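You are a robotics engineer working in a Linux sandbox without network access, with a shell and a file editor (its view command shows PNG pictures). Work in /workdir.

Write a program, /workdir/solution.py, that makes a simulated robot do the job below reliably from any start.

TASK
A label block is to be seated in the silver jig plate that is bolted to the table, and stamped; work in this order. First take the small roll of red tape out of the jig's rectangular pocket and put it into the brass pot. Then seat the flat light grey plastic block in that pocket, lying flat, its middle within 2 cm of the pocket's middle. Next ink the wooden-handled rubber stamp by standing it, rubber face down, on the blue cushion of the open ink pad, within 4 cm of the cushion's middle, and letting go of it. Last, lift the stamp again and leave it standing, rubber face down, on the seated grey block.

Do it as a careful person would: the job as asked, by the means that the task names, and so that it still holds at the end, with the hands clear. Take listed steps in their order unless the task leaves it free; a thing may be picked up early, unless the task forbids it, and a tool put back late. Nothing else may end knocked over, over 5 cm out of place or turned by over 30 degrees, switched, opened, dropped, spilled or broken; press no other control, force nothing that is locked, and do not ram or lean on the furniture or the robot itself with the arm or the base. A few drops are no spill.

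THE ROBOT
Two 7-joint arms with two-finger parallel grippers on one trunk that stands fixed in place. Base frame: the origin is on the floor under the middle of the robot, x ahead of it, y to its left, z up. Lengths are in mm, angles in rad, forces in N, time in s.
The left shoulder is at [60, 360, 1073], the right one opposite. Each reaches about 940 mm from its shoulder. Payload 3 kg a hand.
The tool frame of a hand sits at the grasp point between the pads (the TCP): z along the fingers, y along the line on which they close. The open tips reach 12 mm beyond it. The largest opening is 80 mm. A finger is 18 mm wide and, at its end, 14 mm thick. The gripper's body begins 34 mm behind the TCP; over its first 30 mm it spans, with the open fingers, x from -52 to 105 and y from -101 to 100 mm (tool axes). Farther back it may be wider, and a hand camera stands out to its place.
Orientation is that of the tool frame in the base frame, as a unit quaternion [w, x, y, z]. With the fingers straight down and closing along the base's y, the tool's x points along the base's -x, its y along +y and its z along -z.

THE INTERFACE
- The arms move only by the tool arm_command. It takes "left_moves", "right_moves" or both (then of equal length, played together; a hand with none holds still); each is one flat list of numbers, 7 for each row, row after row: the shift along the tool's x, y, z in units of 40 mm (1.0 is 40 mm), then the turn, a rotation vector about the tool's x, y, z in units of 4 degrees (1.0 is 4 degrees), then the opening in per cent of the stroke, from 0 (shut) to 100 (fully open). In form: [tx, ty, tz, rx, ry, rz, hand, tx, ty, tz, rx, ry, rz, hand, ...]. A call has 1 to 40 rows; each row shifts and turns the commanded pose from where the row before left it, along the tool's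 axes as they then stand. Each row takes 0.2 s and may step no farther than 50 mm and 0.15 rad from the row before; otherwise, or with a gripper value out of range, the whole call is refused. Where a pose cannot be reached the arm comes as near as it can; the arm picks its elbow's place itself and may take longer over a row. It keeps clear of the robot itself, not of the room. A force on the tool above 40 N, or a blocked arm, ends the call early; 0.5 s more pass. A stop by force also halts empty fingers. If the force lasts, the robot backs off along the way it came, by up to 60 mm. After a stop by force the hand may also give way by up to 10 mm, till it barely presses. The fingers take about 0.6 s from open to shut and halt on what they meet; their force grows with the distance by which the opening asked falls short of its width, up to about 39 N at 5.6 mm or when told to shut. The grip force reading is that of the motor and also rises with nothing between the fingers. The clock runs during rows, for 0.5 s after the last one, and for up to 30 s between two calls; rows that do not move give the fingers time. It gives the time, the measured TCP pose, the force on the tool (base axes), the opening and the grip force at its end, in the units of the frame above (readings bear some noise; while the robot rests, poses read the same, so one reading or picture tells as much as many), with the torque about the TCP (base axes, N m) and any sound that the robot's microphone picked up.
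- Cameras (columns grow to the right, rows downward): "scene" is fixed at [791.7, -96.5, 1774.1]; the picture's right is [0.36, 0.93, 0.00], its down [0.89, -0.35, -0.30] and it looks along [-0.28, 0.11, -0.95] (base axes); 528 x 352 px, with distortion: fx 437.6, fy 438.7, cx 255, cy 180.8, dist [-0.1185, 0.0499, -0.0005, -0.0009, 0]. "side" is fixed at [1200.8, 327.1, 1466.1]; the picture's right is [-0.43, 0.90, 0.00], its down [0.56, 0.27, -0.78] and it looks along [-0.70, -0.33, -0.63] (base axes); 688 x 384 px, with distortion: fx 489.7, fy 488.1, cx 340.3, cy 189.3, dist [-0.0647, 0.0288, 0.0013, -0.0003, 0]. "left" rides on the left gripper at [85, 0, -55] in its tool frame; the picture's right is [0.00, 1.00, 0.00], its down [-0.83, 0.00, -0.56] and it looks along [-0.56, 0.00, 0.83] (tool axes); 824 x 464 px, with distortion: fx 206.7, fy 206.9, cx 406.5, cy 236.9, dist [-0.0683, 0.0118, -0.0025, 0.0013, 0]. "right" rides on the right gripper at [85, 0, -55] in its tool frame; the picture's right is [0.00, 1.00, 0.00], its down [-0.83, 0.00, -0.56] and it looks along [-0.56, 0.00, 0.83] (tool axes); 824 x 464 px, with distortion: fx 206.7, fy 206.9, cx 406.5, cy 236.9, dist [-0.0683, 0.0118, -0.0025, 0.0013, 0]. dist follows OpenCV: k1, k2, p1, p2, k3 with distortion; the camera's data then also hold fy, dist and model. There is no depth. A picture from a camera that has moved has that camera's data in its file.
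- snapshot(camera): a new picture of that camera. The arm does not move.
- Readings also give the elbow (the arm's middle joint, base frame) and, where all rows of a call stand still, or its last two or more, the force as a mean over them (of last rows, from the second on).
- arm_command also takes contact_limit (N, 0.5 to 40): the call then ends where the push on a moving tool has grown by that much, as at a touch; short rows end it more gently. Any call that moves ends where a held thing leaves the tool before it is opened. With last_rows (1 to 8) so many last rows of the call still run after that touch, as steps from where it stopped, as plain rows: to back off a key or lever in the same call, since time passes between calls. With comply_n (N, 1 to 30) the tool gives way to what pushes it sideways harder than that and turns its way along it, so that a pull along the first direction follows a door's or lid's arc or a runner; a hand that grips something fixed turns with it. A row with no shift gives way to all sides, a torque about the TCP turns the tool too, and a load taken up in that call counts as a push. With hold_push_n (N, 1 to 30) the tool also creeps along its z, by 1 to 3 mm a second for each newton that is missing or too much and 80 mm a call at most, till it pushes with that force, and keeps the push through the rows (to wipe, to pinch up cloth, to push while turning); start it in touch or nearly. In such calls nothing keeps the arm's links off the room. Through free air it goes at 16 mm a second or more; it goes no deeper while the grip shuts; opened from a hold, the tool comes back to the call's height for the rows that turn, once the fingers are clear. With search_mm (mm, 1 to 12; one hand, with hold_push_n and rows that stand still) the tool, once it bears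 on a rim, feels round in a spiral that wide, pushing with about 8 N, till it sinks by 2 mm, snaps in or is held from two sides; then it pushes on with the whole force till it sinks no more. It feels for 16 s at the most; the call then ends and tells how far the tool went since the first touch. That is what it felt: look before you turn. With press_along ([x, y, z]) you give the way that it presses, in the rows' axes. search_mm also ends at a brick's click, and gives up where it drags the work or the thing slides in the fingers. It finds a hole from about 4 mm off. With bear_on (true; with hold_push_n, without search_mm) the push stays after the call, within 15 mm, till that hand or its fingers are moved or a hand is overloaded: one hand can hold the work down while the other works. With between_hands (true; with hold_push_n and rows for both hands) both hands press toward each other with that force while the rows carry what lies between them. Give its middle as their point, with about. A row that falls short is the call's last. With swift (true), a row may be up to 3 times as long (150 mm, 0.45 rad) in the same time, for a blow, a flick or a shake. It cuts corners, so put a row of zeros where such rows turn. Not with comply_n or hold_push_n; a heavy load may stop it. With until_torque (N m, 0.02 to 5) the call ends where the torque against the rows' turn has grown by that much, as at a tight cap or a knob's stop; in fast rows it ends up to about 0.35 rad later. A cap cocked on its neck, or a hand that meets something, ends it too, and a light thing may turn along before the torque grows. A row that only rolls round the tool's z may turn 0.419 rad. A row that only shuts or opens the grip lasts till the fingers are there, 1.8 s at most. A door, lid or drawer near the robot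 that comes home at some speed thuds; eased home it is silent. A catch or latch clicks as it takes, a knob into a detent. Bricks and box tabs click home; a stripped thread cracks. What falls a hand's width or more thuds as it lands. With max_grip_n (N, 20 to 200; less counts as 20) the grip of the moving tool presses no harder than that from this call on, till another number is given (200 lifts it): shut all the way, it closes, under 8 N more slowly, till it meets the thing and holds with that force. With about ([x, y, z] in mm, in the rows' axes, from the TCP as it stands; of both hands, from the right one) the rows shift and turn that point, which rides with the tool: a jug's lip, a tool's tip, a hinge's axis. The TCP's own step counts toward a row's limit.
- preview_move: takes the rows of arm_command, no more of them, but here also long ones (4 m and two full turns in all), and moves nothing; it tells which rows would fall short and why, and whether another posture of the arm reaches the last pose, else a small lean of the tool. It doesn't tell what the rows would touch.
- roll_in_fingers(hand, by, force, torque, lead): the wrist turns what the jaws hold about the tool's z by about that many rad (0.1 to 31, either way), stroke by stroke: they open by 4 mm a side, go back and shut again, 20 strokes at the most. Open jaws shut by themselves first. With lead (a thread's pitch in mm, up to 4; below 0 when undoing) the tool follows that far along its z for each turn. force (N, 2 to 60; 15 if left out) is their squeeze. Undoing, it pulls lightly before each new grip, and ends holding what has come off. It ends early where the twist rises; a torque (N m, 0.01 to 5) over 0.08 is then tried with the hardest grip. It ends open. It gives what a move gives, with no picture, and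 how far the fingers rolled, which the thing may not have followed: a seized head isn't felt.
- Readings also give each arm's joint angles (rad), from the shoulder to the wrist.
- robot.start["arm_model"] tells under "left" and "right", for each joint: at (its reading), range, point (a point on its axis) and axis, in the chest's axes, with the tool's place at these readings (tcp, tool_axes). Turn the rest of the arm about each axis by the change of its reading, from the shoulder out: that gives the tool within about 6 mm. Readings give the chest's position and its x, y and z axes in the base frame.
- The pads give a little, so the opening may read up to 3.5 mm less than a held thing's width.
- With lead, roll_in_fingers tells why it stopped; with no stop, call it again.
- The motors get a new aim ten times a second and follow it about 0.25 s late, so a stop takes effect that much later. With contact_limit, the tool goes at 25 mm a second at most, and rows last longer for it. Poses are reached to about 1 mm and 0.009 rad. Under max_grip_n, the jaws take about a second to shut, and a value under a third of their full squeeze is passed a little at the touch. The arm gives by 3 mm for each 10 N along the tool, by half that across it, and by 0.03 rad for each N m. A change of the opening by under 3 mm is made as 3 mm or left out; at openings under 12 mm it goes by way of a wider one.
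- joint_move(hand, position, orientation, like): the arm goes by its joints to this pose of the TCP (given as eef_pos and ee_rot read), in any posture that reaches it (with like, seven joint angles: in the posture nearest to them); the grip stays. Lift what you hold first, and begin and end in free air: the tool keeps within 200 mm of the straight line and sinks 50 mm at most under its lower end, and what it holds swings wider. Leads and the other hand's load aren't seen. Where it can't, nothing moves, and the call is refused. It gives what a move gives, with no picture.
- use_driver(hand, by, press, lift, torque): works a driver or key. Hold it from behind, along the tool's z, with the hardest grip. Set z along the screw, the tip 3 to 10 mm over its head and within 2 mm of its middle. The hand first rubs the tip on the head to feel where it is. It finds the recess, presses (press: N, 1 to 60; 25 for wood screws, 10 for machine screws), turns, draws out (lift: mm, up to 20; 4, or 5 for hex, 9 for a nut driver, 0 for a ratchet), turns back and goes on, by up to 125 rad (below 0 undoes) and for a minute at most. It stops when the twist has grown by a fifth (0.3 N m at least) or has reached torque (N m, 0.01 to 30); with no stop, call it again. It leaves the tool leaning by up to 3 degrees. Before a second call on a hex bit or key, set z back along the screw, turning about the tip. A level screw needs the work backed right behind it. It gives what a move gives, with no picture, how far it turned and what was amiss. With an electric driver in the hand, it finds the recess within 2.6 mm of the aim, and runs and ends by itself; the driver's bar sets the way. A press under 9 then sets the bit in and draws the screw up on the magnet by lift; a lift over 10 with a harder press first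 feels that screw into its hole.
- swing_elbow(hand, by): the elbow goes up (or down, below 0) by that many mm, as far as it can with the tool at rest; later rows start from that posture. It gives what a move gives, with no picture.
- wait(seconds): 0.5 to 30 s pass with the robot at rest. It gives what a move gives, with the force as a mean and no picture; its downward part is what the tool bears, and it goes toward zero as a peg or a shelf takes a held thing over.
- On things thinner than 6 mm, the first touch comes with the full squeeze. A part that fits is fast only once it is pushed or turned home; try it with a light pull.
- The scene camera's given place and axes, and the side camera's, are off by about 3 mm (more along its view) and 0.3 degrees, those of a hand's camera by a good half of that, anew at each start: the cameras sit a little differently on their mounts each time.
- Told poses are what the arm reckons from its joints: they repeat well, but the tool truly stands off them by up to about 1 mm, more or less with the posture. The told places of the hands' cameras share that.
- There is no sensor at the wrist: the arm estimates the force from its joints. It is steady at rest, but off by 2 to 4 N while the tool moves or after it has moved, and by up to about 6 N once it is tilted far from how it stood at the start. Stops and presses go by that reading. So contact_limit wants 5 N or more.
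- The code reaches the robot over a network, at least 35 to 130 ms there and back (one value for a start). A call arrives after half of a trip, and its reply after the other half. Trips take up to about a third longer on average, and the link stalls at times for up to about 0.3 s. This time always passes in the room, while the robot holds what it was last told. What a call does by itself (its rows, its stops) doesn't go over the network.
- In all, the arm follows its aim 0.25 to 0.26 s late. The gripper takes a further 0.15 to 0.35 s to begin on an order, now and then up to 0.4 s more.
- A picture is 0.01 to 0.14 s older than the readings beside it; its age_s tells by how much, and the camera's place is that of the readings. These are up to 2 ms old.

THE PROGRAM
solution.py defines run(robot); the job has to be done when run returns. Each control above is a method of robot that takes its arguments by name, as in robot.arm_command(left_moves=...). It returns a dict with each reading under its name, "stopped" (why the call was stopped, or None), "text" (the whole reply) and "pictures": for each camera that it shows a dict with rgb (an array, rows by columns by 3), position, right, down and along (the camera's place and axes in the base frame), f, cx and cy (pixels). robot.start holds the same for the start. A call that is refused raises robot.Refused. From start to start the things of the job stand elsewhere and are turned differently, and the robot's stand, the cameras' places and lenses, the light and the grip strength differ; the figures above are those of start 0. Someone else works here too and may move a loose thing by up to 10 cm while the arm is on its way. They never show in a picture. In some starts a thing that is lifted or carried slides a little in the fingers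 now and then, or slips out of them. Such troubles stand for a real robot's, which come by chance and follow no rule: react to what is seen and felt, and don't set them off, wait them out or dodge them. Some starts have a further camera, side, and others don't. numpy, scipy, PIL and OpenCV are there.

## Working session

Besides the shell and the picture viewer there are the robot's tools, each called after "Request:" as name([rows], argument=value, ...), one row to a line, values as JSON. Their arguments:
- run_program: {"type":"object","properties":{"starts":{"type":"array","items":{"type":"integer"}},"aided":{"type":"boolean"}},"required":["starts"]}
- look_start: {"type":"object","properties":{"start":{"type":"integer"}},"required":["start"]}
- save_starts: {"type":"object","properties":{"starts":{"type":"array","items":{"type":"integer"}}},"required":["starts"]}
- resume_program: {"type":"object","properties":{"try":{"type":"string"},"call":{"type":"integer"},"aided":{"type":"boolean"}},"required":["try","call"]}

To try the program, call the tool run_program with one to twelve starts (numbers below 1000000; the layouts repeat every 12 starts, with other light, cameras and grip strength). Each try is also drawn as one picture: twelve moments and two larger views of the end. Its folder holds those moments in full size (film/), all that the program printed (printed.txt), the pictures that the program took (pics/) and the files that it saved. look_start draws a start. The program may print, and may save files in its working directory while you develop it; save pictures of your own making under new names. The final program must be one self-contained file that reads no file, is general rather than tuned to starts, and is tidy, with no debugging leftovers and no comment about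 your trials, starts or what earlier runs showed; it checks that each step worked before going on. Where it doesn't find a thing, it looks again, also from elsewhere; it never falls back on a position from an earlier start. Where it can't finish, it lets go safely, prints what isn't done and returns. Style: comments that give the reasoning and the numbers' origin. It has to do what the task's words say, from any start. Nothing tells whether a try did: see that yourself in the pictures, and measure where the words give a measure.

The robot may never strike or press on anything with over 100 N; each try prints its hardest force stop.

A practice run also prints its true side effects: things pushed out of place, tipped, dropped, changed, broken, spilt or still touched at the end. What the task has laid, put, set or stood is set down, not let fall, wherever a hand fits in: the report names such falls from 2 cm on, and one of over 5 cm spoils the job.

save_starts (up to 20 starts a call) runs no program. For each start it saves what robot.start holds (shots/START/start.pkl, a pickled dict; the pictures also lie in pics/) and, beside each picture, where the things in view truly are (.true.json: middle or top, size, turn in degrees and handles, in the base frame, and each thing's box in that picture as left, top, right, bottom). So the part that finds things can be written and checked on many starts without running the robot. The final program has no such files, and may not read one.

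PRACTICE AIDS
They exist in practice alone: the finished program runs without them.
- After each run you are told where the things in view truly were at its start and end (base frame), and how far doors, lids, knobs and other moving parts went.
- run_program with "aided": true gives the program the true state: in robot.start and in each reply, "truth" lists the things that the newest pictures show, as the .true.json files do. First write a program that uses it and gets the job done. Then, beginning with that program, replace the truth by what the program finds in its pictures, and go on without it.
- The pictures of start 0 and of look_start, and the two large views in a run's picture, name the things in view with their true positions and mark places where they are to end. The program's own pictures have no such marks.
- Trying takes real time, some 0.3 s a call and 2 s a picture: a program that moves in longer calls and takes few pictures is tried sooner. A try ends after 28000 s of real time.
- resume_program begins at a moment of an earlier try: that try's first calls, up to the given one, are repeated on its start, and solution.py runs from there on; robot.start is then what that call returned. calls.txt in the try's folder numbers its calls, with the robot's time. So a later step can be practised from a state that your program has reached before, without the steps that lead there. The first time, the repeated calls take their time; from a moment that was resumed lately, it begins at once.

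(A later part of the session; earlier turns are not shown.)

View /tmp/m.png

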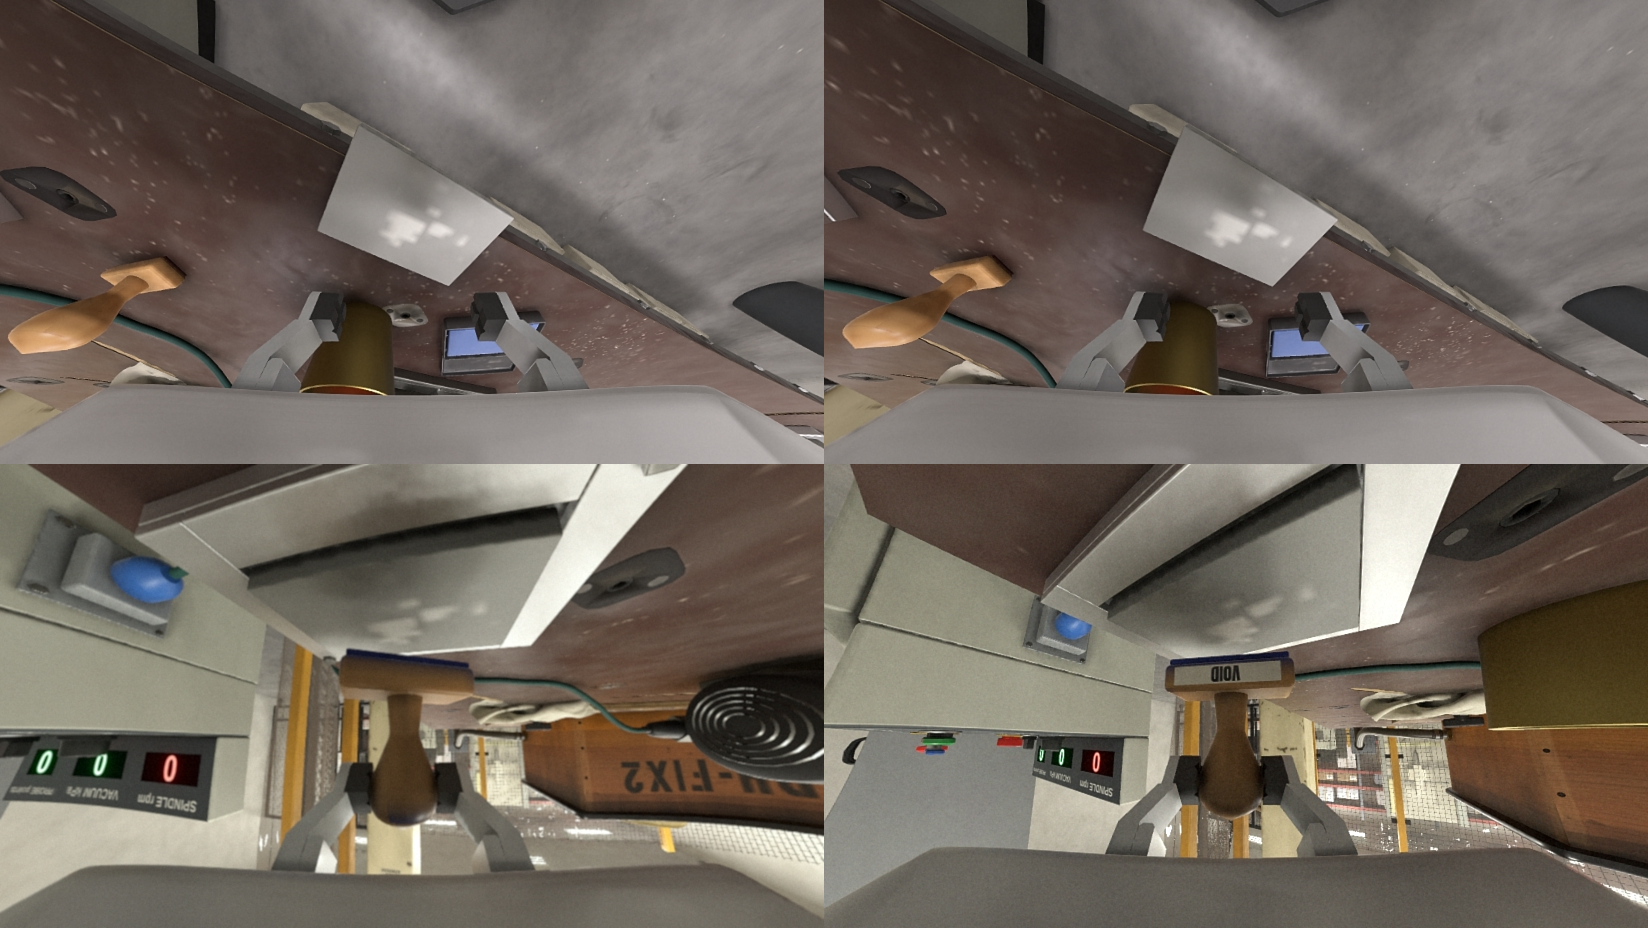

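```bash
cd /workdir; python3 build.py solution.py; python3 dev/unused.py; awk 'length>120' solution.py; python3 -c "import solution"; cp -r src dev/src_v10; cp solution.py dev/final_candidate_3.py; wc -l solution.py; grep -n "print\|open(\|truth\|start [0-9]\|layout\|trial\|debug" solution.py; cat src/a_head.py
```

```text
2069 solution.py
406:def footprint(parts):
457:        self.extent = footprint([(box(*(high - low)[:2], 0, 0) + (low + high) / 2) @ frame.T])
612:        seen &= ~footprint(others) & ~grown(view.sample(view.colour['tape'], level) > 0.5, 1)
713:        self.fixtures += [(1140.0, inset(~footprint([lathe((80, 0)) + shoulder]))) for shoulder in shoulders]
714:        self.fixtures.append((745.0, inset(~footprint([box(420, 1100, 0, 0)]))))
716:        self.bare |= footprint(known) & self.top
723:                layers += [(part[:, 2].max(), inset(~footprint([part]))) for part in thing.parts()]
734:        room = np.minimum(inset(self.bare & ~footprint(others)), self.inside - 20)[::5, ::5]
1674:            on_pad = (footprint(thing.parts()) & footprint(self.things['pad'].parts())).any()
2058:            print(f'A setback: {setback}.')
2069:    print(f'Not done: {"; ".join(left)}.' if left else 'All done.')
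"""Tape into the pot, block into the jig, ink the stamp, stand it on the block.

Lengths are in mm and angles in degrees, in the robot's base frame.  The sizes
of the things were measured on pictures of them and by touching them; where
they stand is found anew in the pictures, and again before each grip.
"""
import contextlib
import functools
import itertools
import math

import cv2
import numpy as np
from scipy.ndimage import binary_fill_holes
from scipy.optimize import minimize
from scipy.spatial.transform import Rotation

UP = np.array([0.0, 0.0, 1.0])
TABLE = 780.0                    # the bench top above the floor
TALLEST = 145.0                  # the spindle, the tallest thing on it, is 138 high
JIG = (170.0, 125.0, 15.0)       # length, width, height of the rim
POCKET = (124.0, 84.0, 10.0)     # length, width, height of the floor
BLOCK = (120.0, 80.0, 12.0)
CUSHION = (96.0, 58.0, 14.0)
CASE = (110.0, 72.0, 16.0)       # round the cushion
LID = (110.0, 72.0, 7.0)         # lies open beside the case
TAPE_RADIUS, TAPE_WIDTH = 31.0, 19.0
POT_RADIUS, POT_HEIGHT, POT_FLOOR = 42.0, 80.0, 4.0
KNOB = 62.0                      # the middle of the stamp's knob above its rubber


def turn(axis, angle):
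    c, s = math.cos(math.radians(angle)), math.sin(math.radians(angle))
    return np.array({'x': ((1, 0, 0), (0, c, -s), (0, s, c)),
                     'y': ((c, 0, s), (0, 1, 0), (-s, 0, c)),
                     'z': ((c, -s, 0), (s, c, 0), (0, 0, 1))}[axis])


def heading(angle):
    return np.array([np.cos(np.radians(angle)), np.sin(np.radians(angle)), 0.0])


def bearing(vector):
    return math.degrees(math.atan2(vector[1], vector[0]))


def wrap(angle, period=360.0):
    return (angle + period / 2) % period - period / 2


def apart(a, b):
    """Distance on the level."""
    return float(np.hypot(a[0] - b[0], a[1] - b[1]))


def lattice(xs, ys, zs):
    return np.array(list(itertools.product(xs, ys, zs)), float)


def box(length, width, low, high, y=0.0):
    return lattice((-length / 2, length / 2), (y - width / 2, y + width / 2), (low, high))


def lathe(*rings):
    """A convex body of revolution, from (radius, height) pairs."""
    return np.array([radius * heading(angle) + z * UP
                     for radius, z in rings for angle in range(0, 360, 15)])


# Each shape is a list of convex parts.  The origin is in the middle of the
# underside, except for the tape, which has it in its centre.  What is carried
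# has its points so close together that no other thing fits between them.
SHAPES = {
    'tape': [lathe((TAPE_RADIUS, -TAPE_WIDTH / 2), (TAPE_RADIUS, TAPE_WIDTH / 2))],
    'pot': [lathe((33.5, 0), (POT_RADIUS, POT_HEIGHT))],
    'stamp': [box(62, 32, 0, 17), lathe((6.5, 16), (6.5, 34)),
              lathe((6.5, 34), (13.5, 53), (15.5, 60), (12, 71), (2, 76))],
    'pad': [box(*CASE[:2], 0, CASE[2]), box(*LID[:2], 0, LID[2], y=CASE[1] + 1)],
    'block': [lattice(np.linspace(-0.5, 0.5, 7) * BLOCK[0], np.linspace(-0.5, 0.5, 5) * BLOCK[1], (0, BLOCK[2]))],
    'jig': [box(JIG[0], JIG[1], 0, JIG[2])],
}
# What the cameras pick out of the flat things is their upper face alone.
FACES = {**SHAPES,
         'stamp': [box(60, 29, 12, 16), *SHAPES['stamp'][1:]],
         'pad': [box(CUSHION[0], CUSHION[1], CUSHION[2], CUSHION[2])],
         'block': [box(BLOCK[0], BLOCK[1], BLOCK[2], BLOCK[2])],
         'jig': [box(JIG[0], JIG[1], JIG[2], JIG[2])]}
# These may show the thing's colour or not: one side of the stamp bears a grey label.
FRINGES = {'stamp': [box(61, 31, 4, 16)]}


class Thing:
    """A thing at a pose.  `doubt` is how far off that pose may be."""

    def __init__(self, name, at, axes, doubt=0.0):
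        self.name, self.at, self.axes, self.doubt = name, np.array(at, float), axes, doubt

    @property
    def yaw(self):
        return bearing(self.axes[:, 0])

    @property
    def upright(self):
        return abs(self.axes[2, 2]) > 0.9

    def parts(self, shapes=SHAPES):
        return [part @ self.axes.T + self.at for part in shapes.get(self.name, ())]

    def faces(self):
        """What a camera picks out of it.  Of the stamp's base that is the side that is up."""
        if self.name == 'stamp' and abs(self.axes[2, 1]) > 0.7:
            return self.parts({'stamp': [box(60, 2, 5, 16, y=15 * np.sign(self.axes[2, 1])), *SHAPES['stamp'][1:]]})
        return self.parts(FACES)

    def local(self, point):
        return (np.asarray(point) - self.at) @ self.axes

    def covers(self, point, size, margin=0.0):
        x, y, _ = self.local([point[0], point[1], self.at[2]])
        return abs(x) < size[0] / 2 + margin and abs(y) < size[1] / 2 + margin


class Setback(Exception):
    """A step did not go as planned; the job goes on from a fresh look."""


class Slip(Setback):
    """What was held has left the fingers."""


class NoGrip(Setback):
    """Every grip on a thing is blocked or out of reach."""
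```

```bash
cd /workdir; cat src/e_plan.py
```

```text
# ---------------------------------------------------------------- planning

HOVER = 60.0  # the hand looks once more from this far above a grip
# How far from the shoulder they can be delivered: into the pot the hand has to be upright, with the stamp it may lean.
REACH = {'tape': 800.0, 'stamp': 880.0}


def cost_of(option):
    return option[0]


def strain(arm, pose, points, obstacles):
    """How awkward a pose is, or None where it is out of reach or in something's way."""
    slack, twist = min(arm.slack(pose), arm.slack(shifted(pose, HOVER * UP))), abs(arm.twist(pose))
    if slack < 5 or twist > 152:
        return None
    wrist = arm.wrist(pose)  # with its bulge it takes 80 mm
    clearance = min(obstacles.clearance(placed(points, pose)),
                    obstacles.clearance(wrist[None]) - 80, wrist[2] - TABLE - 80)
    failures = sum(apart(pose, other) < 40 and np.abs(wrap(pose - other)[3:]).max() < 25 for other in arm.shunned)
    if clearance < obstacles.margin or failures > 2:
        return None
    return max(35 - slack, 0) + 0.14 * max(30 - clearance, 0) ** 2 + 0.3 * max(twist - 110, 0) + 60 * failures


def stretch(arm, point, limit):
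    """The cost of reaching out near to a limit, or beyond it."""
    distance = apart(arm.shoulder, point)
    return 0.1 * max(distance - limit + 100, 0) + 100 * (distance > limit)


def effort(start, end):
    """The cost of a move, on the scale of `strain`."""
    change = np.abs(end - start)
    return 0.02 * np.linalg.norm(change[:3]) + 0.05 * change[3] + 0.1 * change[4:].sum()


def ranked(arm, start, options, gap, obstacles, spread=15.0):
    """The possible ones of (cost, pose, note), cheapest first, with the move from
    start and their strain added; those dearer than the best by the spread are left out."""
    options = [(cost, arm.wound(pose), note) for cost, pose, note in options]
    options = sorted(((cost + effort(start, pose), pose, note) for cost, pose, note in options), key=cost_of)
    result, best = [], np.inf
    for cost, pose, note in options:
        if cost > best + spread:
            break
        extra = strain(arm, pose, hand_points(gap), obstacles)
        if extra is not None:
            result.append((cost + extra, pose, note))
            best = min(best, cost + extra)
    return sorted(result, key=cost_of)


def taut(heights):
    """The lowest string that passes over all these heights."""
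    heights, index = np.array(heights), np.arange(len(heights))
    for first, last in itertools.combinations(index, 2):
        span = index[first:last + 1]
        heights[span] = np.maximum(heights[span], np.interp(span, (first, last), heights[[first, last]]))
    return heights


def paths(arm, bench, goal):
    """Ways to a pose over or round what stands between, the best first.

    A load is carried low, so that it takes no harm if it slips, and over the bench.
    The stamp may slide down by 22 mm and still hang by the top of its knob.
    """
    start, held, points = arm.pose, arm.held, hand_points(round(arm.gap))
    obstacles = bench.obstacles(but=[held.name] if held else [], with_top=True)
    margin, detours, sag = 25.0, [0], np.zeros(len(points))
    if held:
        points = np.vstack([points, *held.parts()])
        sag = np.pad(sag, (0, len(points) - len(sag)), constant_values=22.0 * (held.name == 'stamp'))
        margin, detours = 15.0, [0, 50, -50, 100, -100, 160, -160]
    across = heading(bearing(goal - start) + 90)
    found = []
    for detour in detours:
        via = shifted((start + goal) / 2, detour * across)
        if detour and on_map(bench.inside, placed(held.at, via)) < 50:
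            continue
        path = np.array([start, *between(start, via, 25.0, 7.0), *between(via, goal, 25.0, 7.0)])
        needed = np.array([pose[2] + obstacles.lift(placed(points, pose), margin, sag) for pose in path])
        needed = np.max([needed, np.append(needed[1:], 0), np.append(0, needed[:-1])], axis=0)
        needed[[0, -1]] = np.maximum(needed[[0, -1]], (start[2], goal[2]))
        path[:, 2] = taut(np.maximum(needed, TABLE))
        found.append((3 * path[:, 2].mean() + 0.4 * (apart(start, via) + apart(via, goal)), [*path, goal]))
    return [path for _, path in sorted(found, key=cost_of)]


def route(arm, bench, poses, spare=0.0):
    """The best way to the first of these poses that the arm can take from its present
    posture, so that it also gets through the others and up again.  Or None."""
    obstacles, beyond = bench.all_round(), [*poses[1:], arm.aloft(poses[-1])]
    return next((path for path in paths(arm, bench, poses[0])
                 if arm.chain.follow(arm.joints, [arm.pose, *path, *beyond], obstacles, spare) is not None), None)


YAWS = range(0, 360, 15)


def tips_below(pitch):
    """How far the fingers' lowest corners are under the TCP."""
    return TIP * math.cos(math.radians(pitch)) + 9 * math.sin(math.radians(abs(pitch)))


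# Each of these yields (cost, the hand's pose, the thing as it would lie in the hand).


def grip_about(thing, point, yaw, pitch, depth):
    """A grip with the pads about a point and the fingers' lowest corners that deep under it."""
    pose = pose_at(point + (tips_below(pitch) - depth) * UP - 0.1 * pitch * heading(yaw), yaw, pitch)
    return pose, in_hand(thing, pose)


def grips_on_flat_tape(tape):
    """From outside, leaning by 30 degrees, so that a quarter turn stands it on edge with
    the hand still off the bench.  The fingers' lowest corners stay 6 mm above its underside."""
    for yaw in YAWS:
        yield 0.0, *grip_about(Thing('tape', tape.at, turn('z', yaw)), tape.at, yaw, 30, 3.0)


def grips_on_standing_tape(tape):
    """By its faces, near the top of its wall: so it reaches the pot's floor while the
    gripper's body is still above the rim.  The ring is round, so any lean gives the same hold."""
    held = Thing('tape', (0, 0, 26), turn('x', 90))
    for side, pitch in itertools.product((90, -90), (0, 15, -15, 30, -30)):
        pose = pose_at(tape.at, bearing(tape.axes[:, 2]) + side, pitch)
        yield 0.2 * abs(pitch), shifted(pose, -axes_of(pose) @ held.at), held


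def grips_on_standing_stamp(stamp):
    """By the round knob, from any side; leaning the hand adds up to 105 mm of reach."""
    for yaw, pitch in itertools.product(YAWS, (0, 15, -15, 30, -30, 45, -45, -55)):
        pose = pose_at(stamp.at + (KNOB - 2) * UP, yaw, pitch)
        yield 0.3 * abs(pitch), pose, in_hand(stamp, pose)


def grips_askew_on_stamp(stamp):
    """The same with the closing line tipped too, which turns the wide gripper edgewise to a
    tall neighbour.  Up to 25 degrees both pads still meet the knob, above its neck."""
    for yaw, pitch, roll in itertools.product(YAWS, (0, 15, -15, 30, -30, 45, -45), (12, -12, 25, -25)):
        pose = pose_at(stamp.at + (KNOB - 2) * UP, yaw, pitch, roll)
        yield 0.3 * abs(pitch) + 0.6 * abs(roll), pose, in_hand(stamp, pose)


def grips_on_lying_stamp(stamp):
    """By the knob, from its end, leaning so that a quarter turn stands it up."""
    knob = stamp.at + KNOB * stamp.axes[:, 2]
    for (side, pitch), skew in itertools.product(((0, -35), (0, -45), (0, -55), (180, 35)), (0, 20, -20)):
        yaw = bearing(stamp.axes[:, 2]) + side + skew
        yield 0.5 * (abs(pitch + 45) + abs(skew)), *grip_about(stamp, knob, yaw, pitch, 9.0)


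def grips_anyhow(thing):
    """Any hold that will do to carry the tape or the fallen stamp out of a bad place, lying as it lies."""
    axis = bearing(thing.axes[:, 2])
    if thing.name == 'tape' and thing.upright:
        holds = [(0, (0, 0, 0), YAWS)]
    elif thing.name == 'tape':  # if it has rolled against something, the free half of its rim will do
        holds = [(2 * abs(offset), (0, 0, offset), (axis, axis + 180)) for offset in (0, 6, -6)]
    else:  # the knob; the base by its length or its width; the base by its thickness, beside the neck
        holds = [(0, (0, 0, KNOB), np.add.outer((axis, axis + 180), (0, 20, -20)).ravel())]
        holds += [(10 + 5 * across, (x, 0, 8.5), bearing(thing.axes[:, across]) + np.array([90, -90]))
                  for x, across in ((0, 0), (22, 1), (-22, 1), (22, 2), (-22, 2))
                  if abs(thing.axes[2, across]) < 0.1 and x * thing.axes[2, 0] > -5]
    for cost, point, yaws in holds:
        for yaw, pitch in itertools.product(yaws, (30, 15, 0, -15, -30, -45, -55)):
            yield cost + 0.2 * abs(pitch), *grip_about(thing, thing.at + thing.axes @ point, yaw, pitch,
                                                       3.0 if thing.upright else 9.0)


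# Each of these yields (cost, the hand's pose with the thing set down, None).

def places_on_edge(held, rests):
    """The tape on edge.  The closing line stays level, and a tilt in the fingers is undone."""
    tilt = np.degrees(np.arctan2(-held.axes[0, 2], -held.axes[2, 2]))  # 30 as gripped flat
    side, pitches = (0, [wrap(tilt - 90, 180)]) if abs(held.axes[1, 2]) < 0.5 else (90, [0, 15, 30])
    for (cost, rest), pitch in itertools.product(rests, pitches):
        pose = pose_at(rest.at, bearing(rest.axes[:, 2]) + side, max(pitch, -64))
        yield cost + 0.2 * max(pitch, 0), shifted(pose, -axes_of(pose) @ held.at), None


def places_in_pot(held, pot):
    """The fingers' roots have 5 mm of room in the mouth, so the hand may lean but little."""
    for yaw, pitch in itertools.product(YAWS, (0, 6, -6, 12, -12)):
        pose = pose_at(pot.at + (POT_FLOOR + TAPE_RADIUS) * UP, yaw, pitch)
        yield 2.0 * abs(pitch), shifted(pose, -axes_of(pose) @ held.at), None


def places_on_face(held, base, size):
    """The stamp on the cushion or the block, its whole rubber 4 mm in from the face's edges."""
    top = base.at + size[2] * UP
    for angle in (0, 10, -10, 20, -20, 30, -30, 45, -45, 60, -60, 90):
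        reach = np.abs(turn('z', angle)[:2, :2]) @ (31, 16)
        room = np.array(size[:2]) / 2 - reach - 4
        if room.min() < 0:
            continue
        for flip, along, across in itertools.product((0, 180), (0, 1, -1), (0, 1, -1)):
            offset = np.minimum(room, (18, 10)) * (along, across)
            at = top + base.axes @ [*offset, 0]
            yield (0.25 * abs(angle) + 1.2 * np.linalg.norm(offset),
                   hand_for(held, at, turn('z', base.yaw + angle + flip)), None)


def places_on_bench(held, spots):
    for (cost, spot), yaw in itertools.product(spots, range(0, 360, 30)):
        yield cost, hand_for(held, spot, turn('z', yaw)), None


def places_like(held, rests):
    for cost, rest in rests:
        yield cost, hand_for(held, rest.at, rest.axes), None


def views_from_above(point):
    """The camera at a point; straight under it, it sees no side faces of what lies there.
    It looks 34 degrees toward the fingers, so the hand leans the other way."""
    for yaw in range(0, 360, 30):
        pose = pose_at(point, yaw, -18)
        yield 0.0, shifted(pose, -axes_of(pose) @ CAMERA), None


def presses_on(block, spot, angles):
    """Both fingertips on the block about a spot, as far apart as it has room for."""
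    for angle, pitch in itertools.product(angles, (0, 15, -15, 30, -30)):
        room = np.array(BLOCK[:2]) / 2 - np.abs(spot) - 12
        gap = min(2 * np.min(room / np.maximum(np.abs(heading(angle + 90)[:2]), 0.01)) - 14, 72)
        at = block.at + block.axes @ [*spot, 0] + (BLOCK[2] + tips_below(pitch)) * UP
        yield 0.2 * (72 - gap) + 0.5 * abs(pitch) + 3 * (pitch < 0), pose_at(at, block.yaw + angle, pitch), round(gap)


def presses_on_top(thing):
    """The shut fingertips on the tape, or on the fallen stamp's base or knob, which are both 32 mm thick."""
    if thing.name == 'tape':
        tops = [(0, (*thing.at[:2], thing.parts()[0][:, 2].max()))]
    else:
        tops = [(cost, thing.at + thing.axes @ point + 16 * UP) for cost, point in (
            (0, (0, 0, 8.5)), (10, (22, 0, 8.5)), (10, (-22, 0, 8.5)), (20, (0, 0, KNOB)))]
    for (cost, top), yaw, pitch in itertools.product(tops, YAWS, (0, 15, -15, 30, -30, 45, -45)):
        yield cost + 0.3 * abs(pitch), pose_at(top + tips_below(pitch) * UP, yaw, pitch)


class Scoop:
    """The hand as it holds the block by its faces.

    Its fingers point along a heading and slope down; `side` says whether its
    camera is to their left (1) or their right (-1).
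    """

    OVERHANG = 26.0  # of the block's 80 mm: its middle stays 14 mm on the bench
    BITE = 19.0      # how far the lower finger reaches under it, 7 mm short of the bench

    def __init__(self, arm, side, forward, slope):
        self.arm, self.side, self.forward = arm, side, heading(forward)
        self.angles = (forward - 90 * side, 0.0, -(90 - slope) * side)
        self.along = self.forward * np.cos(np.radians(slope)) - UP * np.sin(np.radians(slope))
        self.above = self.forward * np.sin(np.radians(slope)) + UP * np.cos(np.radians(slope))

    def with_tip(self, point, gap):
        """The pose that has the lower fingertip's inner edge at a point."""
        return self.arm.wound(pose_at(point - TIP * self.along + gap / 2 * self.above, *self.angles))

    def with_far_edge(self, point):
        """The pose that has the held block's lower far edge at a point."""
        return self.with_tip(point - (BLOCK[1] - self.BITE) * self.along, BLOCK[2])

    def taking(self, middle):
        """The way to a block at the edge with the jaws 40 mm open: down beside the bench, in
        with the lower tip 14 mm under the block, up till that tips it, and away with it."""
        far_edge = middle + BLOCK[1] / 2 * self.forward
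        under = self.with_tip(far_edge - (BLOCK[1] - self.BITE) * self.forward - 14 * UP, 40.0)
        before, grip = shifted(under, -35 * self.along), self.with_far_edge(far_edge)
        return [shifted(before, 50 * UP - 10 * self.forward), shifted(before, -10 * self.forward), before,
                under, grip, shifted(grip, 25 * UP + 30 * self.forward)]

    def laying(self, middle):
        """The way to lay the block: down on its far edge; then, with the jaws 48 mm open, the
        lower fingertip lets the near edge down along an arc, and is drawn out from under it."""
        far_edge = middle + BLOCK[1] / 2 * self.forward
        down = self.with_far_edge(far_edge)
        arc = [self.with_tip(far_edge + reach * (np.sin(slope) * UP - np.cos(slope) * self.forward), 48.0)
               for slope, reach in zip(np.radians([30, 20, 13, 11]), (66, 70, 74, 78))]
        return [shifted(down, 25 * UP), down, *arc, shifted(arc[-1], -18 * self.forward),
                shifted(arc[-1], 60 * UP - 28 * self.forward)]


def grip_width(held):
    if held.name == 'tape':
        return TAPE_WIDTH if abs(held.axes[1, 2]) > 0.5 else 2 * TAPE_RADIUS
    if held.name == 'stamp':  # by its base or by its knob
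        return np.abs(held.axes[1]) @ (62, 32, 17) if np.linalg.norm(held.at) < 40 else 30.0
    return BLOCK[2]


def opening_for(held):
    """The opening with which the fingers come to a thing and leave it."""
    return min(round(grip_width(held)) + 30, STROKE)
```

Request:
run_program(starts=[8004,8005,8006,8007,8008,8009,8010,8011,8012,8013,8014,8015], aided=false)

```text
start 8004: the program ran to its end; ended at 261 s after 142 calls; force stops 0; side effects: none; picture: runs/051_start8004/film.png
truly, at the start (base frame, mm): insulating tape middle [656.0, -194.0, 799.0], turned 28.0 degrees; brass oil pot middle [682.0, 135.0, 820.0], turned 138.0 degrees; plastic test coupon middle [630.0, -14.0, 786.0], turned -90.0 degrees; pocket of the coupon jig top [660.0, -200.0, 790.0], turned -90.0 degrees; rubber stamp middle [802.0, 83.0, 819.0], turned -7.0 degrees; ink pad top [635.0, 288.0, 794.0], turned 38.0 degrees; ink pad middle [612.0, 317.0, 788.0], turned 38.0 degrees; spindle tool middle [899.0, 373.0, 849.0], turned 43.0 degrees
truly, at the end (base frame, mm): insulating tape middle [684.0, 136.0, 815.0], turned 45.0 degrees; brass oil pot middle [682.0, 134.0, 820.0], turned 138.0 degrees; plastic test coupon middle [662.0, -200.0, 796.0], turned -90.0 degrees; pocket of the coupon jig top [660.0, -200.0, 790.0], turned -90.0 degrees; rubber stamp middle [662.0, -200.0, 841.0], turned -82.0 degrees; ink pad top [635.0, 288.0, 794.0], turned 38.0 degrees; red stop button middle [590.0, -650.0, 873.0], slid to -0.0 (shut 0.0, open 5.0); green start button middle [590.0, -585.0, 873.0], slid to -0.0 (shut 0.0, open 5.0); vacuum valve lever middle [595.0, -778.0, 889.0], turned to 0.0 degrees (shut 0.0, open 90.0)
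truly, parts that move: red stop button slides from 0 (shut) to 5 (open) mm: -0 at the start, -0 to -0 on the way, -0 at the end; green start button slides from 0 (shut) to 5 (open) mm: -0 at the start, -0 to -0 on the way, -0 at the end; vacuum valve lever turns from 0 (shut) to 90 (open) degrees: 0 at the start, 0 to 0 on the way, 0 at the end; speed dial turns from 0 (shut) to 270 (open) degrees: 90 at the start, 90 to 90 on the way, 90 at the end
All done.

start 8005: the program ran to its end; ended at 310 s after 159 calls; force stops 0; side effects: none; picture: runs/051_start8005/film.png
truly, at the start (base frame, mm): insulating tape middle [664.0, -252.0, 799.0], turned -23.0 degrees; brass oil pot middle [814.0, 12.0, 820.0], turned -179.0 degrees; plastic test coupon middle [586.0, 109.0, 786.0], turned -90.0 degrees; pocket of the coupon jig top [660.0, -250.0, 790.0], turned -90.0 degrees; rubber stamp middle [737.0, 157.0, 819.0], turned -64.0 degrees; ink pad top [620.0, 313.0, 794.0], turned -172.0 degrees; ink pad middle [625.0, 277.0, 788.0], turned -172.0 degrees
truly, at the end (base frame, mm): insulating tape middle [812.0, 12.0, 815.0], turned 165.0 degrees; brass oil pot middle [813.0, 12.0, 820.0], turned -179.0 degrees; plastic test coupon middle [662.0, -250.0, 796.0], turned -90.0 degrees; pocket of the coupon jig top [660.0, -250.0, 790.0], turned -90.0 degrees; rubber stamp middle [661.0, -251.0, 841.0], turned -92.0 degrees; ink pad top [620.0, 313.0, 794.0], turned -172.0 degrees; green start button middle [590.0, -635.0, 873.0], slid to -0.0 (shut 0.0, open 5.0); red stop button middle [590.0, -700.0, 873.0], slid to -0.0 (shut 0.0, open 5.0); vacuum valve lever middle [595.0, -828.0, 889.0], turned to 0.0 degrees (shut 0.0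, open 90.0)
truly, parts that move: green start button slides from 0 (shut) to 5 (open) mm: -0 at the start, -0 to -0 on the way, -0 at the end; red stop button slides from 0 (shut) to 5 (open) mm: -0 at the start, -0 to -0 on the way, -0 at the end; vacuum valve lever turns from 0 (shut) to 90 (open) degrees: 0 at the start, 0 to 0 on the way, 0 at the end; speed dial turns from 0 (shut) to 270 (open) degrees: 90 at the start, 90 to 90 on the way, 90 at the end; spindle shaft turns from 0 (shut) to 360 (open) degrees: 0 at the start, 0 to 0 on the way, 0 at the end
A setback: the tape slipped out of the fingers.
All done.

start 8006: the program ran to its end; ended at 286 s after 158 calls; force stops 0; side effects: none; picture: runs/051_start8006/film.png
truly, at the start (base frame, mm): insulating tape middle [667.0, -285.0, 799.0], turned 95.0 degrees; brass oil pot middle [808.0, -105.0, 820.0], turned -163.0 degrees; plastic test coupon middle [619.0, 90.0, 786.0], turned -90.0 degrees; pocket of the coupon jig top [660.0, -300.0, 790.0], turned -90.0 degrees; rubber stamp middle [754.0, 98.0, 819.0], turned -101.0 degrees; ink pad top [687.0, 263.0, 794.0], turned 67.0 degrees; ink pad middle [653.0, 277.0, 788.0], turned 67.0 degrees; spindle tool middle [899.0, 273.0, 849.0], turned 43.0 degrees
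truly, at the end (base frame, mm): insulating tape middle [806.0, -103.0, 814.0], turned 180.0 degrees; brass oil pot middle [807.0, -105.0, 820.0], turned -163.0 degrees; plastic test coupon middle [662.0, -301.0, 796.0], turned -90.0 degrees; pocket of the coupon jig top [660.0, -300.0, 790.0], turned -90.0 degrees; rubber stamp middle [661.0, -301.0, 841.0], turned -104.0 degrees; ink pad top [687.0, 263.0, 794.0], turned 67.0 degrees; green start button middle [590.0, -685.0, 873.0], slid to -0.0 (shut 0.0, open 5.0); red stop button middle [590.0, -750.0, 873.0], slid to -0.0 (shut 0.0, open 5.0); vacuum valve lever middle [595.0, -878.0, 889.0], turned to 0.0 degrees (shut 0.0, open 90.0)
truly, parts that move: green start button slides from 0 (shut) to 5 (open) mm: -0 at the start, -0 to -0 on the way, -0 at the end; red stop button slides from 0 (shut) to 5 (open) mm: -0 at the start, -0 to -0 on the way, -0 at the end; vacuum valve lever turns from 0 (shut) to 90 (open) degrees: 0 at the start, 0 to 0 on the way, 0 at the end; speed dial turns from 0 (shut) to 270 (open) degrees: 90 at the start, 90 to 90 on the way, 90 at the end; spindle shaft turns from 0 (shut) to 360 (open) degrees: 0 at the start, 0 to 0 on the way, 0 at the end
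All done.

start 8007: the program ran to its end; ended at 251 s after 138 calls; force stops 0; side effects: none; picture: runs/051_start8007/film.png
truly, at the start (base frame, mm): insulating tape middle [609.0, -232.0, 799.0], turned -128.0 degrees; brass oil pot middle [665.0, 80.0, 820.0], turned -81.0 degrees; plastic test coupon middle [575.0, -56.0, 786.0], turned -90.0 degrees; pocket of the coupon jig top [610.0, -250.0, 790.0], turned -90.0 degrees; rubber stamp middle [773.0, 39.0, 819.0], turned -109.0 degrees; ink pad top [517.0, 211.0, 794.0], turned -87.0 degrees; ink pad middle [553.0, 213.0, 788.0], turned -87.0 degrees; spindle tool middle [849.0, 323.0, 849.0], turned 43.0 degrees
truly, at the end (base frame, mm): insulating tape middle [667.0, 80.0, 815.0], turned -150.0 degrees; brass oil pot middle [665.0, 80.0, 820.0], turned -81.0 degrees; plastic test coupon middle [612.0, -250.0, 796.0], turned -90.0 degrees; pocket of the coupon jig top [610.0, -250.0, 790.0], turned -90.0 degrees; rubber stamp middle [610.0, -252.0, 841.0], turned -91.0 degrees; ink pad top [517.0, 211.0, 794.0], turned -87.0 degrees; green start button middle [540.0, -635.0, 873.0], slid to -0.0 (shut 0.0, open 5.0); red stop button middle [540.0, -700.0, 873.0], slid to -0.0 (shut 0.0, open 5.0); vacuum valve lever middle [545.0, -828.0, 889.0], turned to 0.0 degrees (shut 0.0, open 90.0); speed dial middle [670.0, -670.0, 874.0], turned to 90.0 degrees (shut 0.0, open 270.0)
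truly, parts that move: green start button slides from 0 (shut) to 5 (open) mm: -0 at the start, -0 to -0 on the way, -0 at the end; red stop button slides from 0 (shut) to 5 (open) mm: -0 at the start, -0 to -0 on the way, -0 at the end; vacuum valve lever turns from 0 (shut) to 90 (open) degrees: 0 at the start, 0 to 0 on the way, 0 at the end; speed dial turns from 0 (shut) to 270 (open) degrees: 90 at the start, 90 to 90 on the way, 90 at the end
All done.

start 8008: the program ran to its end; ended at 279 s after 142 calls; force stops 0; side effects: none; picture: runs/051_start8008/film.png
truly, at the start (base frame, mm): insulating tape middle [702.0, -225.0, 799.0], turned 136.0 degrees; brass oil pot middle [745.0, 197.0, 820.0], turned 11.0 degrees; plastic test coupon middle [668.0, 33.0, 786.0], turned -90.0 degrees; pocket of the coupon jig top [710.0, -200.0, 790.0], turned -90.0 degrees; rubber stamp middle [887.0, -9.0, 819.0], turned 52.0 degrees; ink pad top [712.0, 307.0, 794.0], turned 9.0 degrees; ink pad middle [706.0, 343.0, 788.0], turned 9.0 degrees; green start button middle [640.0, -585.0, 873.0], slid to -0.0 (shut 0.0, open 5.0)
truly, at the end (base frame, mm): insulating tape middle [748.0, 196.0, 815.0], turned 0.0 degrees; brass oil pot middle [745.0, 197.0, 820.0], turned 11.0 degrees; plastic test coupon middle [712.0, -201.0, 796.0], turned -90.0 degrees; pocket of the coupon jig top [710.0, -200.0, 790.0], turned -90.0 degrees; rubber stamp middle [709.0, -200.0, 841.0], turned 72.0 degrees; ink pad top [712.0, 307.0, 794.0], turned 9.0 degrees; red stop button middle [640.0, -650.0, 873.0], slid to -0.0 (shut 0.0, open 5.0); green start button middle [640.0, -585.0, 873.0], slid to -0.0 (shut 0.0, open 5.0); vacuum valve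 lever middle [645.0, -778.0, 889.0], turned to 0.0 degrees (shut 0.0, open 90.0)
truly, parts that move: green start button slides from 0 (shut) to 5 (open) mm: -0 at the start, -0 to -0 on the way, -0 at the end; red stop button slides from 0 (shut) to 5 (open) mm: -0 at the start, -0 to -0 on the way, -0 at the end; vacuum valve lever turns from 0 (shut) to 90 (open) degrees: 0 at the start, 0 to 0 on the way, 0 at the end; speed dial turns from 0 (shut) to 270 (open) degrees: 90 at the start, 90 to 90 on the way, 90 at the end; spindle shaft turns from 0 (shut) to 360 (open) degrees: 0 at the start, 0 to 0 on the way, 0 at the end
All done.

start 8009: the program ran to its end; ended at 251 s after 148 calls; force stops 0; side effects: none; picture: runs/051_start8009/film.png
truly, at the start (base frame, mm): insulating tape middle [256.0, -609.0, 799.0], turned 52.0 degrees; brass oil pot middle [531.0, -472.0, 820.0], turned -46.0 degrees; plastic test coupon middle [353.0, -408.0, 786.0], turned -135.0 degrees; pocket of the coupon jig top [255.0, -608.0, 790.0], turned -135.0 degrees; rubber stamp middle [612.0, -522.0, 819.0], turned -61.0 degrees; ink pad top [560.0, -189.0, 794.0], turned -159.0 degrees; ink pad middle [573.0, -223.0, 788.0], turned -159.0 degrees
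truly, at the end (base frame, mm): insulating tape middle [532.0, -469.0, 815.0], turned -74.0 degrees; brass oil pot middle [531.0, -472.0, 820.0], turned -46.0 degrees; plastic test coupon middle [253.0, -607.0, 796.0], turned 45.0 degrees; pocket of the coupon jig top [255.0, -608.0, 790.0], turned -135.0 degrees; rubber stamp middle [257.0, -610.0, 841.0], turned 44.0 degrees; ink pad top [560.0, -189.0, 794.0], turned -159.0 degrees; green start button middle [-67.0, -831.0, 873.0], slid to -0.0 (shut 0.0, open 5.0); speed dial middle [0.0, -948.0, 874.0], turned to 90.0 degrees (shut 0.0, open 270.0); red stop button middle [-113.0, -877.0, 873.0], slid to -0.0 (shut 0.0, open 5.0); vacuum pump switch middle [-99.0, -1047.0, 877.0], turned to 0.0 degrees (shut 0.0, open 90.0); vacuum valve lever middle [-200.0, -971.0, 889.0], turned to 0.0 degrees (shut 0.0, open 90.0)
truly, parts that move: green start button slides from 0 (shut) to 5 (open) mm: -0 at the start, -0 to -0 on the way, -0 at the end; speed dial turns from 0 (shut) to 270 (open) degrees: 90 at the start, 90 to 90 on the way, 90 at the end; red stop button slides from 0 (shut) to 5 (open) mm: -0 at the start, -0 to -0 on the way, -0 at the end; vacuum pump switch turns from 0 (shut) to 90 (open) degrees: 0 at the start, 0 to 0 on the way, 0 at the end; vacuum valve lever turns from 0 (shut) to 90 (open) degrees: 0 at the start, 0 to 0 on the way, 0 at the end; spindle shaft turns from 0 (shut) to 360 (open) degrees: 0 at the start, 0 to 0 on the way, 0 at the end
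All done.

start 8010: the program ran to its end; ended at 324 s after 174 calls; force stops 0; side effects: none; picture: runs/051_start8010/film.png
truly, at the start (base frame, mm): insulating tape middle [611.0, -208.0, 799.0], turned 176.0 degrees; brass oil pot middle [626.0, 147.0, 820.0], turned -98.0 degrees; plastic test coupon middle [567.0, -52.0, 786.0], turned -90.0 degrees; pocket of the coupon jig top [610.0, -200.0, 790.0], turned -90.0 degrees; rubber stamp middle [829.0, 102.0, 819.0], turned 112.0 degrees; ink pad top [671.0, 446.0, 794.0], turned 30.0 degrees; spindle tool middle [849.0, 373.0, 849.0], turned 43.0 degrees; ink pad middle [653.0, 477.0, 788.0], turned 30.0 degrees; green start button middle [540.0, -585.0, 873.0], slid to -0.0 (shut 0.0, open 5.0)
truly, at the end (base frame, mm): insulating tape middle [627.0, 146.0, 815.0], turned 150.0 degrees; brass oil pot middle [626.0, 147.0, 820.0], turned -98.0 degrees; plastic test coupon middle [612.0, -201.0, 796.0], turned -90.0 degrees; pocket of the coupon jig top [610.0, -200.0, 790.0], turned -90.0 degrees; rubber stamp middle [611.0, -202.0, 841.0], turned 92.0 degrees; ink pad top [672.0, 446.0, 794.0], turned 30.0 degrees; red stop button middle [540.0, -650.0, 873.0], slid to -0.0 (shut 0.0, open 5.0); green start button middle [540.0, -585.0, 873.0], slid to -0.0 (shut 0.0, open 5.0); vacuum valve lever middle [545.0, -778.0, 889.0], turned to 0.0 degrees (shut 0.0, open 90.0); speed dial middle [670.0, -620.0, 874.0], turned to 90.0 degrees (shut 0.0, open 270.0); vacuum pump switch middle [670.0, -760.0, 877.0], turned to 0.0 degrees (shut 0.0, open 90.0)
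truly, parts that move: green start button slides from 0 (shut) to 5 (open) mm: -0 at the start, -0 to -0 on the way, -0 at the end; red stop button slides from 0 (shut) to 5 (open) mm: -0 at the start, -0 to -0 on the way, -0 at the end; vacuum valve lever turns from 0 (shut) to 90 (open) degrees: 0 at the start, 0 to 0 on the way, 0 at the end; speed dial turns from 0 (shut) to 270 (open) degrees: 90 at the start, 90 to 90 on the way, 90 at the end; vacuum pump switch turns from 0 (shut) to 90 (open) degrees: 0 at the start, 0 to 0 on the way, 0 at the end; spindle shaft turns from 0 (shut) to 360 (open) degrees: 0 at the start, 0 to 0 on the way, 0 at the end
All done.

start 8011: the program ran to its end; ended at 351 s after 187 calls; force stops 0; side effects: none; picture: runs/051_start8011/film.png
truly, at the start (base frame, mm): insulating tape middle [708.0, -319.0, 799.0], turned 152.0 degrees; brass oil pot middle [778.0, 60.0, 820.0], turned 51.0 degrees; plastic test coupon middle [639.0, -114.0, 786.0], turned -90.0 degrees; pocket of the coupon jig top [710.0, -300.0, 790.0], turned -90.0 degrees; rubber stamp middle [737.0, -61.0, 819.0], turned -109.0 degrees; ink pad top [709.0, 192.0, 794.0], turned -20.0 degrees; ink pad middle [721.0, 226.0, 788.0], turned -20.0 degrees
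truly, at the end (base frame, mm): insulating tape middle [775.0, 60.0, 814.0], turned -104.0 degrees; brass oil pot middle [777.0, 61.0, 820.0], turned 52.0 degrees; plastic test coupon middle [710.0, -299.0, 796.0], turned -92.0 degrees; pocket of the coupon jig top [710.0, -300.0, 790.0], turned -90.0 degrees; rubber stamp middle [709.0, -300.0, 841.0], turned 89.0 degrees; ink pad top [709.0, 192.0, 794.0], turned -20.0 degrees; green start button middle [640.0, -685.0, 873.0], slid to -0.0 (shut 0.0, open 5.0); red stop button middle [640.0, -750.0, 873.0], slid to -0.0 (shut 0.0, open 5.0)
truly, parts that move: green start button slides from 0 (shut) to 5 (open) mm: -0 at the start, -0 to -0 on the way, -0 at the end; red stop button slides from 0 (shut) to 5 (open) mm: -0 at the start, -0 to -0 on the way, -0 at the end; speed dial turns from 0 (shut) to 270 (open) degrees: 90 at the start, 90 to 90 on the way, 90 at the end; spindle shaft turns from 0 (shut) to 360 (open) degrees: 0 at the start, 0 to 0 on the way, 0 at the end
A setback: the right arm refused: it found no way there; nothing moved.
A setback: the stamp slipped out of the fingers.
All done.

start 8012: the program ran to its end; ended at 272 s after 147 calls; force stops 0; side effects: none; picture: runs/051_start8012/film.png
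truly, at the start (base frame, mm): insulating tape middle [649.0, -246.0, 799.0], turned 135.0 degrees; brass oil pot middle [670.0, 100.0, 820.0], turned -90.0 degrees; plastic test coupon middle [597.0, -47.0, 786.0], turned -90.0 degrees; pocket of the coupon jig top [660.0, -250.0, 790.0], turned -90.0 degrees; rubber stamp middle [854.0, 10.0, 819.0], turned 4.0 degrees; ink pad top [696.0, 220.0, 794.0], turned 30.0 degrees; ink pad middle [678.0, 251.0, 788.0], turned 30.0 degrees; green start button middle [590.0, -635.0, 873.0], slid to -0.0 (shut 0.0, open 5.0); spindle tool middle [899.0, 323.0, 849.0], turned 43.0 degrees; speed dial middle [720.0, -670.0, 874.0], turned to 90.0 degrees (shut 0.0, open 270.0); spindle plug middle [680.0, -534.0, 700.0], turned 180.0 degrees
truly, at the end (base frame, mm): insulating tape middle [672.0, 102.0, 815.0], turned 30.0 degrees; brass oil pot middle [670.0, 100.0, 820.0], turned -90.0 degrees; plastic test coupon middle [661.0, -250.0, 796.0], turned -90.0 degrees; pocket of the coupon jig top [660.0, -250.0, 790.0], turned -90.0 degrees; rubber stamp middle [659.0, -250.0, 841.0], turned 65.0 degrees; ink pad top [696.0, 220.0, 794.0], turned 30.0 degrees; green start button middle [590.0, -635.0, 873.0], slid to -0.0 (shut 0.0, open 5.0); red stop button middle [590.0, -700.0, 873.0], slid to -0.0 (shut 0.0, open 5.0); vacuum valve lever middle [595.0, -828.0, 889.0], turned to 0.0 degrees (shut 0.0, open 90.0)
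truly, parts that move: green start button slides from 0 (shut) to 5 (open) mm: -0 at the start, -0 to -0 on the way, -0 at the end; speed dial turns from 0 (shut) to 270 (open) degrees: 90 at the start, 90 to 90 on the way, 90 at the end; red stop button slides from 0 (shut) to 5 (open) mm: -0 at the start, -0 to -0 on the way, -0 at the end; vacuum valve lever turns from 0 (shut) to 90 (open) degrees: 0 at the start, 0 to 0 on the way, 0 at the end
All done.

start 8013: the program ran to its end; ended at 297 s after 154 calls; force stops 0; side effects: none; picture: runs/051_start8013/film.png
truly, at the start (base frame, mm): insulating tape middle [670.0, -281.0, 799.0], turned -109.0 degrees; brass oil pot middle [715.0, 131.0, 820.0], turned -9.0 degrees; plastic test coupon middle [597.0, 117.0, 786.0], turned -90.0 degrees; pocket of the coupon jig top [660.0, -250.0, 790.0], turned -90.0 degrees; rubber stamp middle [742.0, -82.0, 819.0], turned 130.0 degrees; ink pad top [662.0, 274.0, 794.0], turned -57.0 degrees; ink pad middle [692.0, 294.0, 788.0], turned -57.0 degrees; green start button middle [590.0, -635.0, 873.0], slid to -0.0 (shut 0.0, open 5.0); speed dial middle [720.0, -670.0, 874.0], turned to 90.0 degrees (shut 0.0, open 270.0)
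truly, at the end (base frame, mm): insulating tape middle [712.0, 129.0, 815.0], turned 30.0 degrees; brass oil pot middle [715.0, 131.0, 820.0], turned -9.0 degrees; plastic test coupon middle [662.0, -250.0, 796.0], turned -90.0 degrees; pocket of the coupon jig top [660.0, -250.0, 790.0], turned -90.0 degrees; rubber stamp middle [659.0, -251.0, 841.0], turned 89.0 degrees; ink pad top [662.0, 274.0, 794.0], turned -57.0 degrees; green start button middle [590.0, -635.0, 873.0], slid to -0.0 (shut 0.0, open 5.0); red stop button middle [590.0, -700.0, 873.0], slid to -0.0 (shut 0.0, open 5.0); vacuum valve lever middle [595.0, -828.0, 889.0], turned to 0.0 degrees (shut 0.0, open 90.0)
truly, parts that move: green start button slides from 0 (shut) to 5 (open) mm: -0 at the start, -0 to -0 on the way, -0 at the end; speed dial turns from 0 (shut) to 270 (open) degrees: 90 at the start, 90 to 90 on the way, 90 at the end; red stop button slides from 0 (shut) to 5 (open) mm: -0 at the start, -0 to -0 on the way, -0 at the end; vacuum valve lever turns from 0 (shut) to 90 (open) degrees: 0 at the start, 0 to 0 on the way, 0 at the end; spindle shaft turns from 0 (shut) to 360 (open) degrees: 0 at the start, 0 to 0 on the way, 0 at the end
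All done.

start 8014: the program ran to its end; ended at 366 s after 216 calls; force stops 0; side effects: none; picture: runs/051_start8014/film.png
truly, at the start (base frame, mm): insulating tape middle [660.0, -231.0, 799.0], turned -90.0 degrees; brass oil pot middle [634.0, 80.0, 820.0], turned -131.0 degrees; plastic test coupon middle [612.0, -76.0, 786.0], turned -90.0 degrees; pocket of the coupon jig top [660.0, -250.0, 790.0], turned -90.0 degrees; rubber stamp middle [871.0, 18.0, 819.0], turned -155.0 degrees; ink pad top [661.0, 350.0, 794.0], turned -159.0 degrees; ink pad middle [674.0, 316.0, 788.0], turned -159.0 degrees; spindle tool middle [899.0, 323.0, 849.0], turned 43.0 degrees; green start button middle [590.0, -635.0, 873.0], slid to -0.0 (shut 0.0, open 5.0)
truly, at the end (base frame, mm): insulating tape middle [636.0, 80.0, 814.0], turned -90.0 degrees; brass oil pot middle [635.0, 80.0, 820.0], turned -130.0 degrees; plastic test coupon middle [660.0, -251.0, 796.0], turned -89.0 degrees; pocket of the coupon jig top [660.0, -250.0, 790.0], turned -90.0 degrees; rubber stamp middle [662.0, -251.0, 841.0], turned -92.0 degrees; ink pad top [661.0, 350.0, 794.0], turned -159.0 degrees; green start button middle [590.0, -635.0, 873.0], slid to -0.0 (shut 0.0, open 5.0); red stop button middle [590.0, -700.0, 873.0], slid to -0.0 (shut 0.0, open 5.0); vacuum valve lever middle [595.0, -828.0, 889.0], turned to 0.0 degrees (shut 0.0, open 90.0)
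truly, parts that move: green start button slides from 0 (shut) to 5 (open) mm: -0 at the start, -0 to -0 on the way, -0 at the end; red stop button slides from 0 (shut) to 5 (open) mm: -0 at the start, -0 to -0 on the way, -0 at the end; vacuum valve lever turns from 0 (shut) to 90 (open) degrees: 0 at the start, 0 to 0 on the way, 0 at the end; speed dial turns from 0 (shut) to 270 (open) degrees: 90 at the start, 90 to 90 on the way, 90 at the end; spindle shaft turns from 0 (shut) to 360 (open) degrees: 0 at the start, 0 to 0 on the way, 0 at the end
A setback: the block does not sink into the pocket.
All done.

start 8015: the program ran to its end; ended at 260 s after 139 calls; force stops 0; side effects: none; picture: runs/051_start8015/film.png
truly, at the start (base frame, mm): insulating tape middle [717.0, -239.0, 799.0], turned -150.0 degrees; brass oil pot middle [729.0, 170.0, 820.0], turned -166.0 degrees; plastic test coupon middle [647.0, -63.0, 786.0], turned -90.0 degrees; pocket of the coupon jig top [710.0, -250.0, 790.0], turned -90.0 degrees; rubber stamp middle [873.0, -9.0, 819.0], turned -127.0 degrees; ink pad top [648.0, 276.0, 794.0], turned 0.0 degrees; ink pad middle [648.0, 312.0, 788.0], turned 0.0 degrees; spindle tool middle [949.0, 323.0, 849.0], turned 43.0 degrees
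truly, at the end (base frame, mm): insulating tape middle [727.0, 168.0, 814.0], turned 76.0 degrees; brass oil pot middle [728.0, 171.0, 820.0], turned -166.0 degrees; plastic test coupon middle [712.0, -250.0, 796.0], turned -90.0 degrees; pocket of the coupon jig top [710.0, -250.0, 790.0], turned -90.0 degrees; rubber stamp middle [710.0, -249.0, 841.0], turned -91.0 degrees; ink pad top [648.0, 276.0, 794.0], turned 0.0 degrees; green start button middle [640.0, -635.0, 873.0], slid to -0.0 (shut 0.0, open 5.0); red stop button middle [640.0, -700.0, 873.0], slid to -0.0 (shut 0.0, open 5.0); vacuum valve lever middle [645.0, -828.0, 889.0], turned to 0.0 degrees (shut 0.0, open 90.0)
truly, parts that move: green start button slides from 0 (shut) to 5 (open) mm: -0 at the start, -0 to -0 on the way, -0 at the end; red stop button slides from 0 (shut) to 5 (open) mm: -0 at the start, -0 to -0 on the way, -0 at the end; vacuum valve lever turns from 0 (shut) to 90 (open) degrees: 0 at the start, 0 to 0 on the way, 0 at the end; speed dial turns from 0 (shut) to 270 (open) degrees: 90 at the start, 90 to 90 on the way, 90 at the end; spindle shaft turns from 0 (shut) to 360 (open) degrees: 0 at the start, 0 to 0 on the way, 0 at the end
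All done.
```

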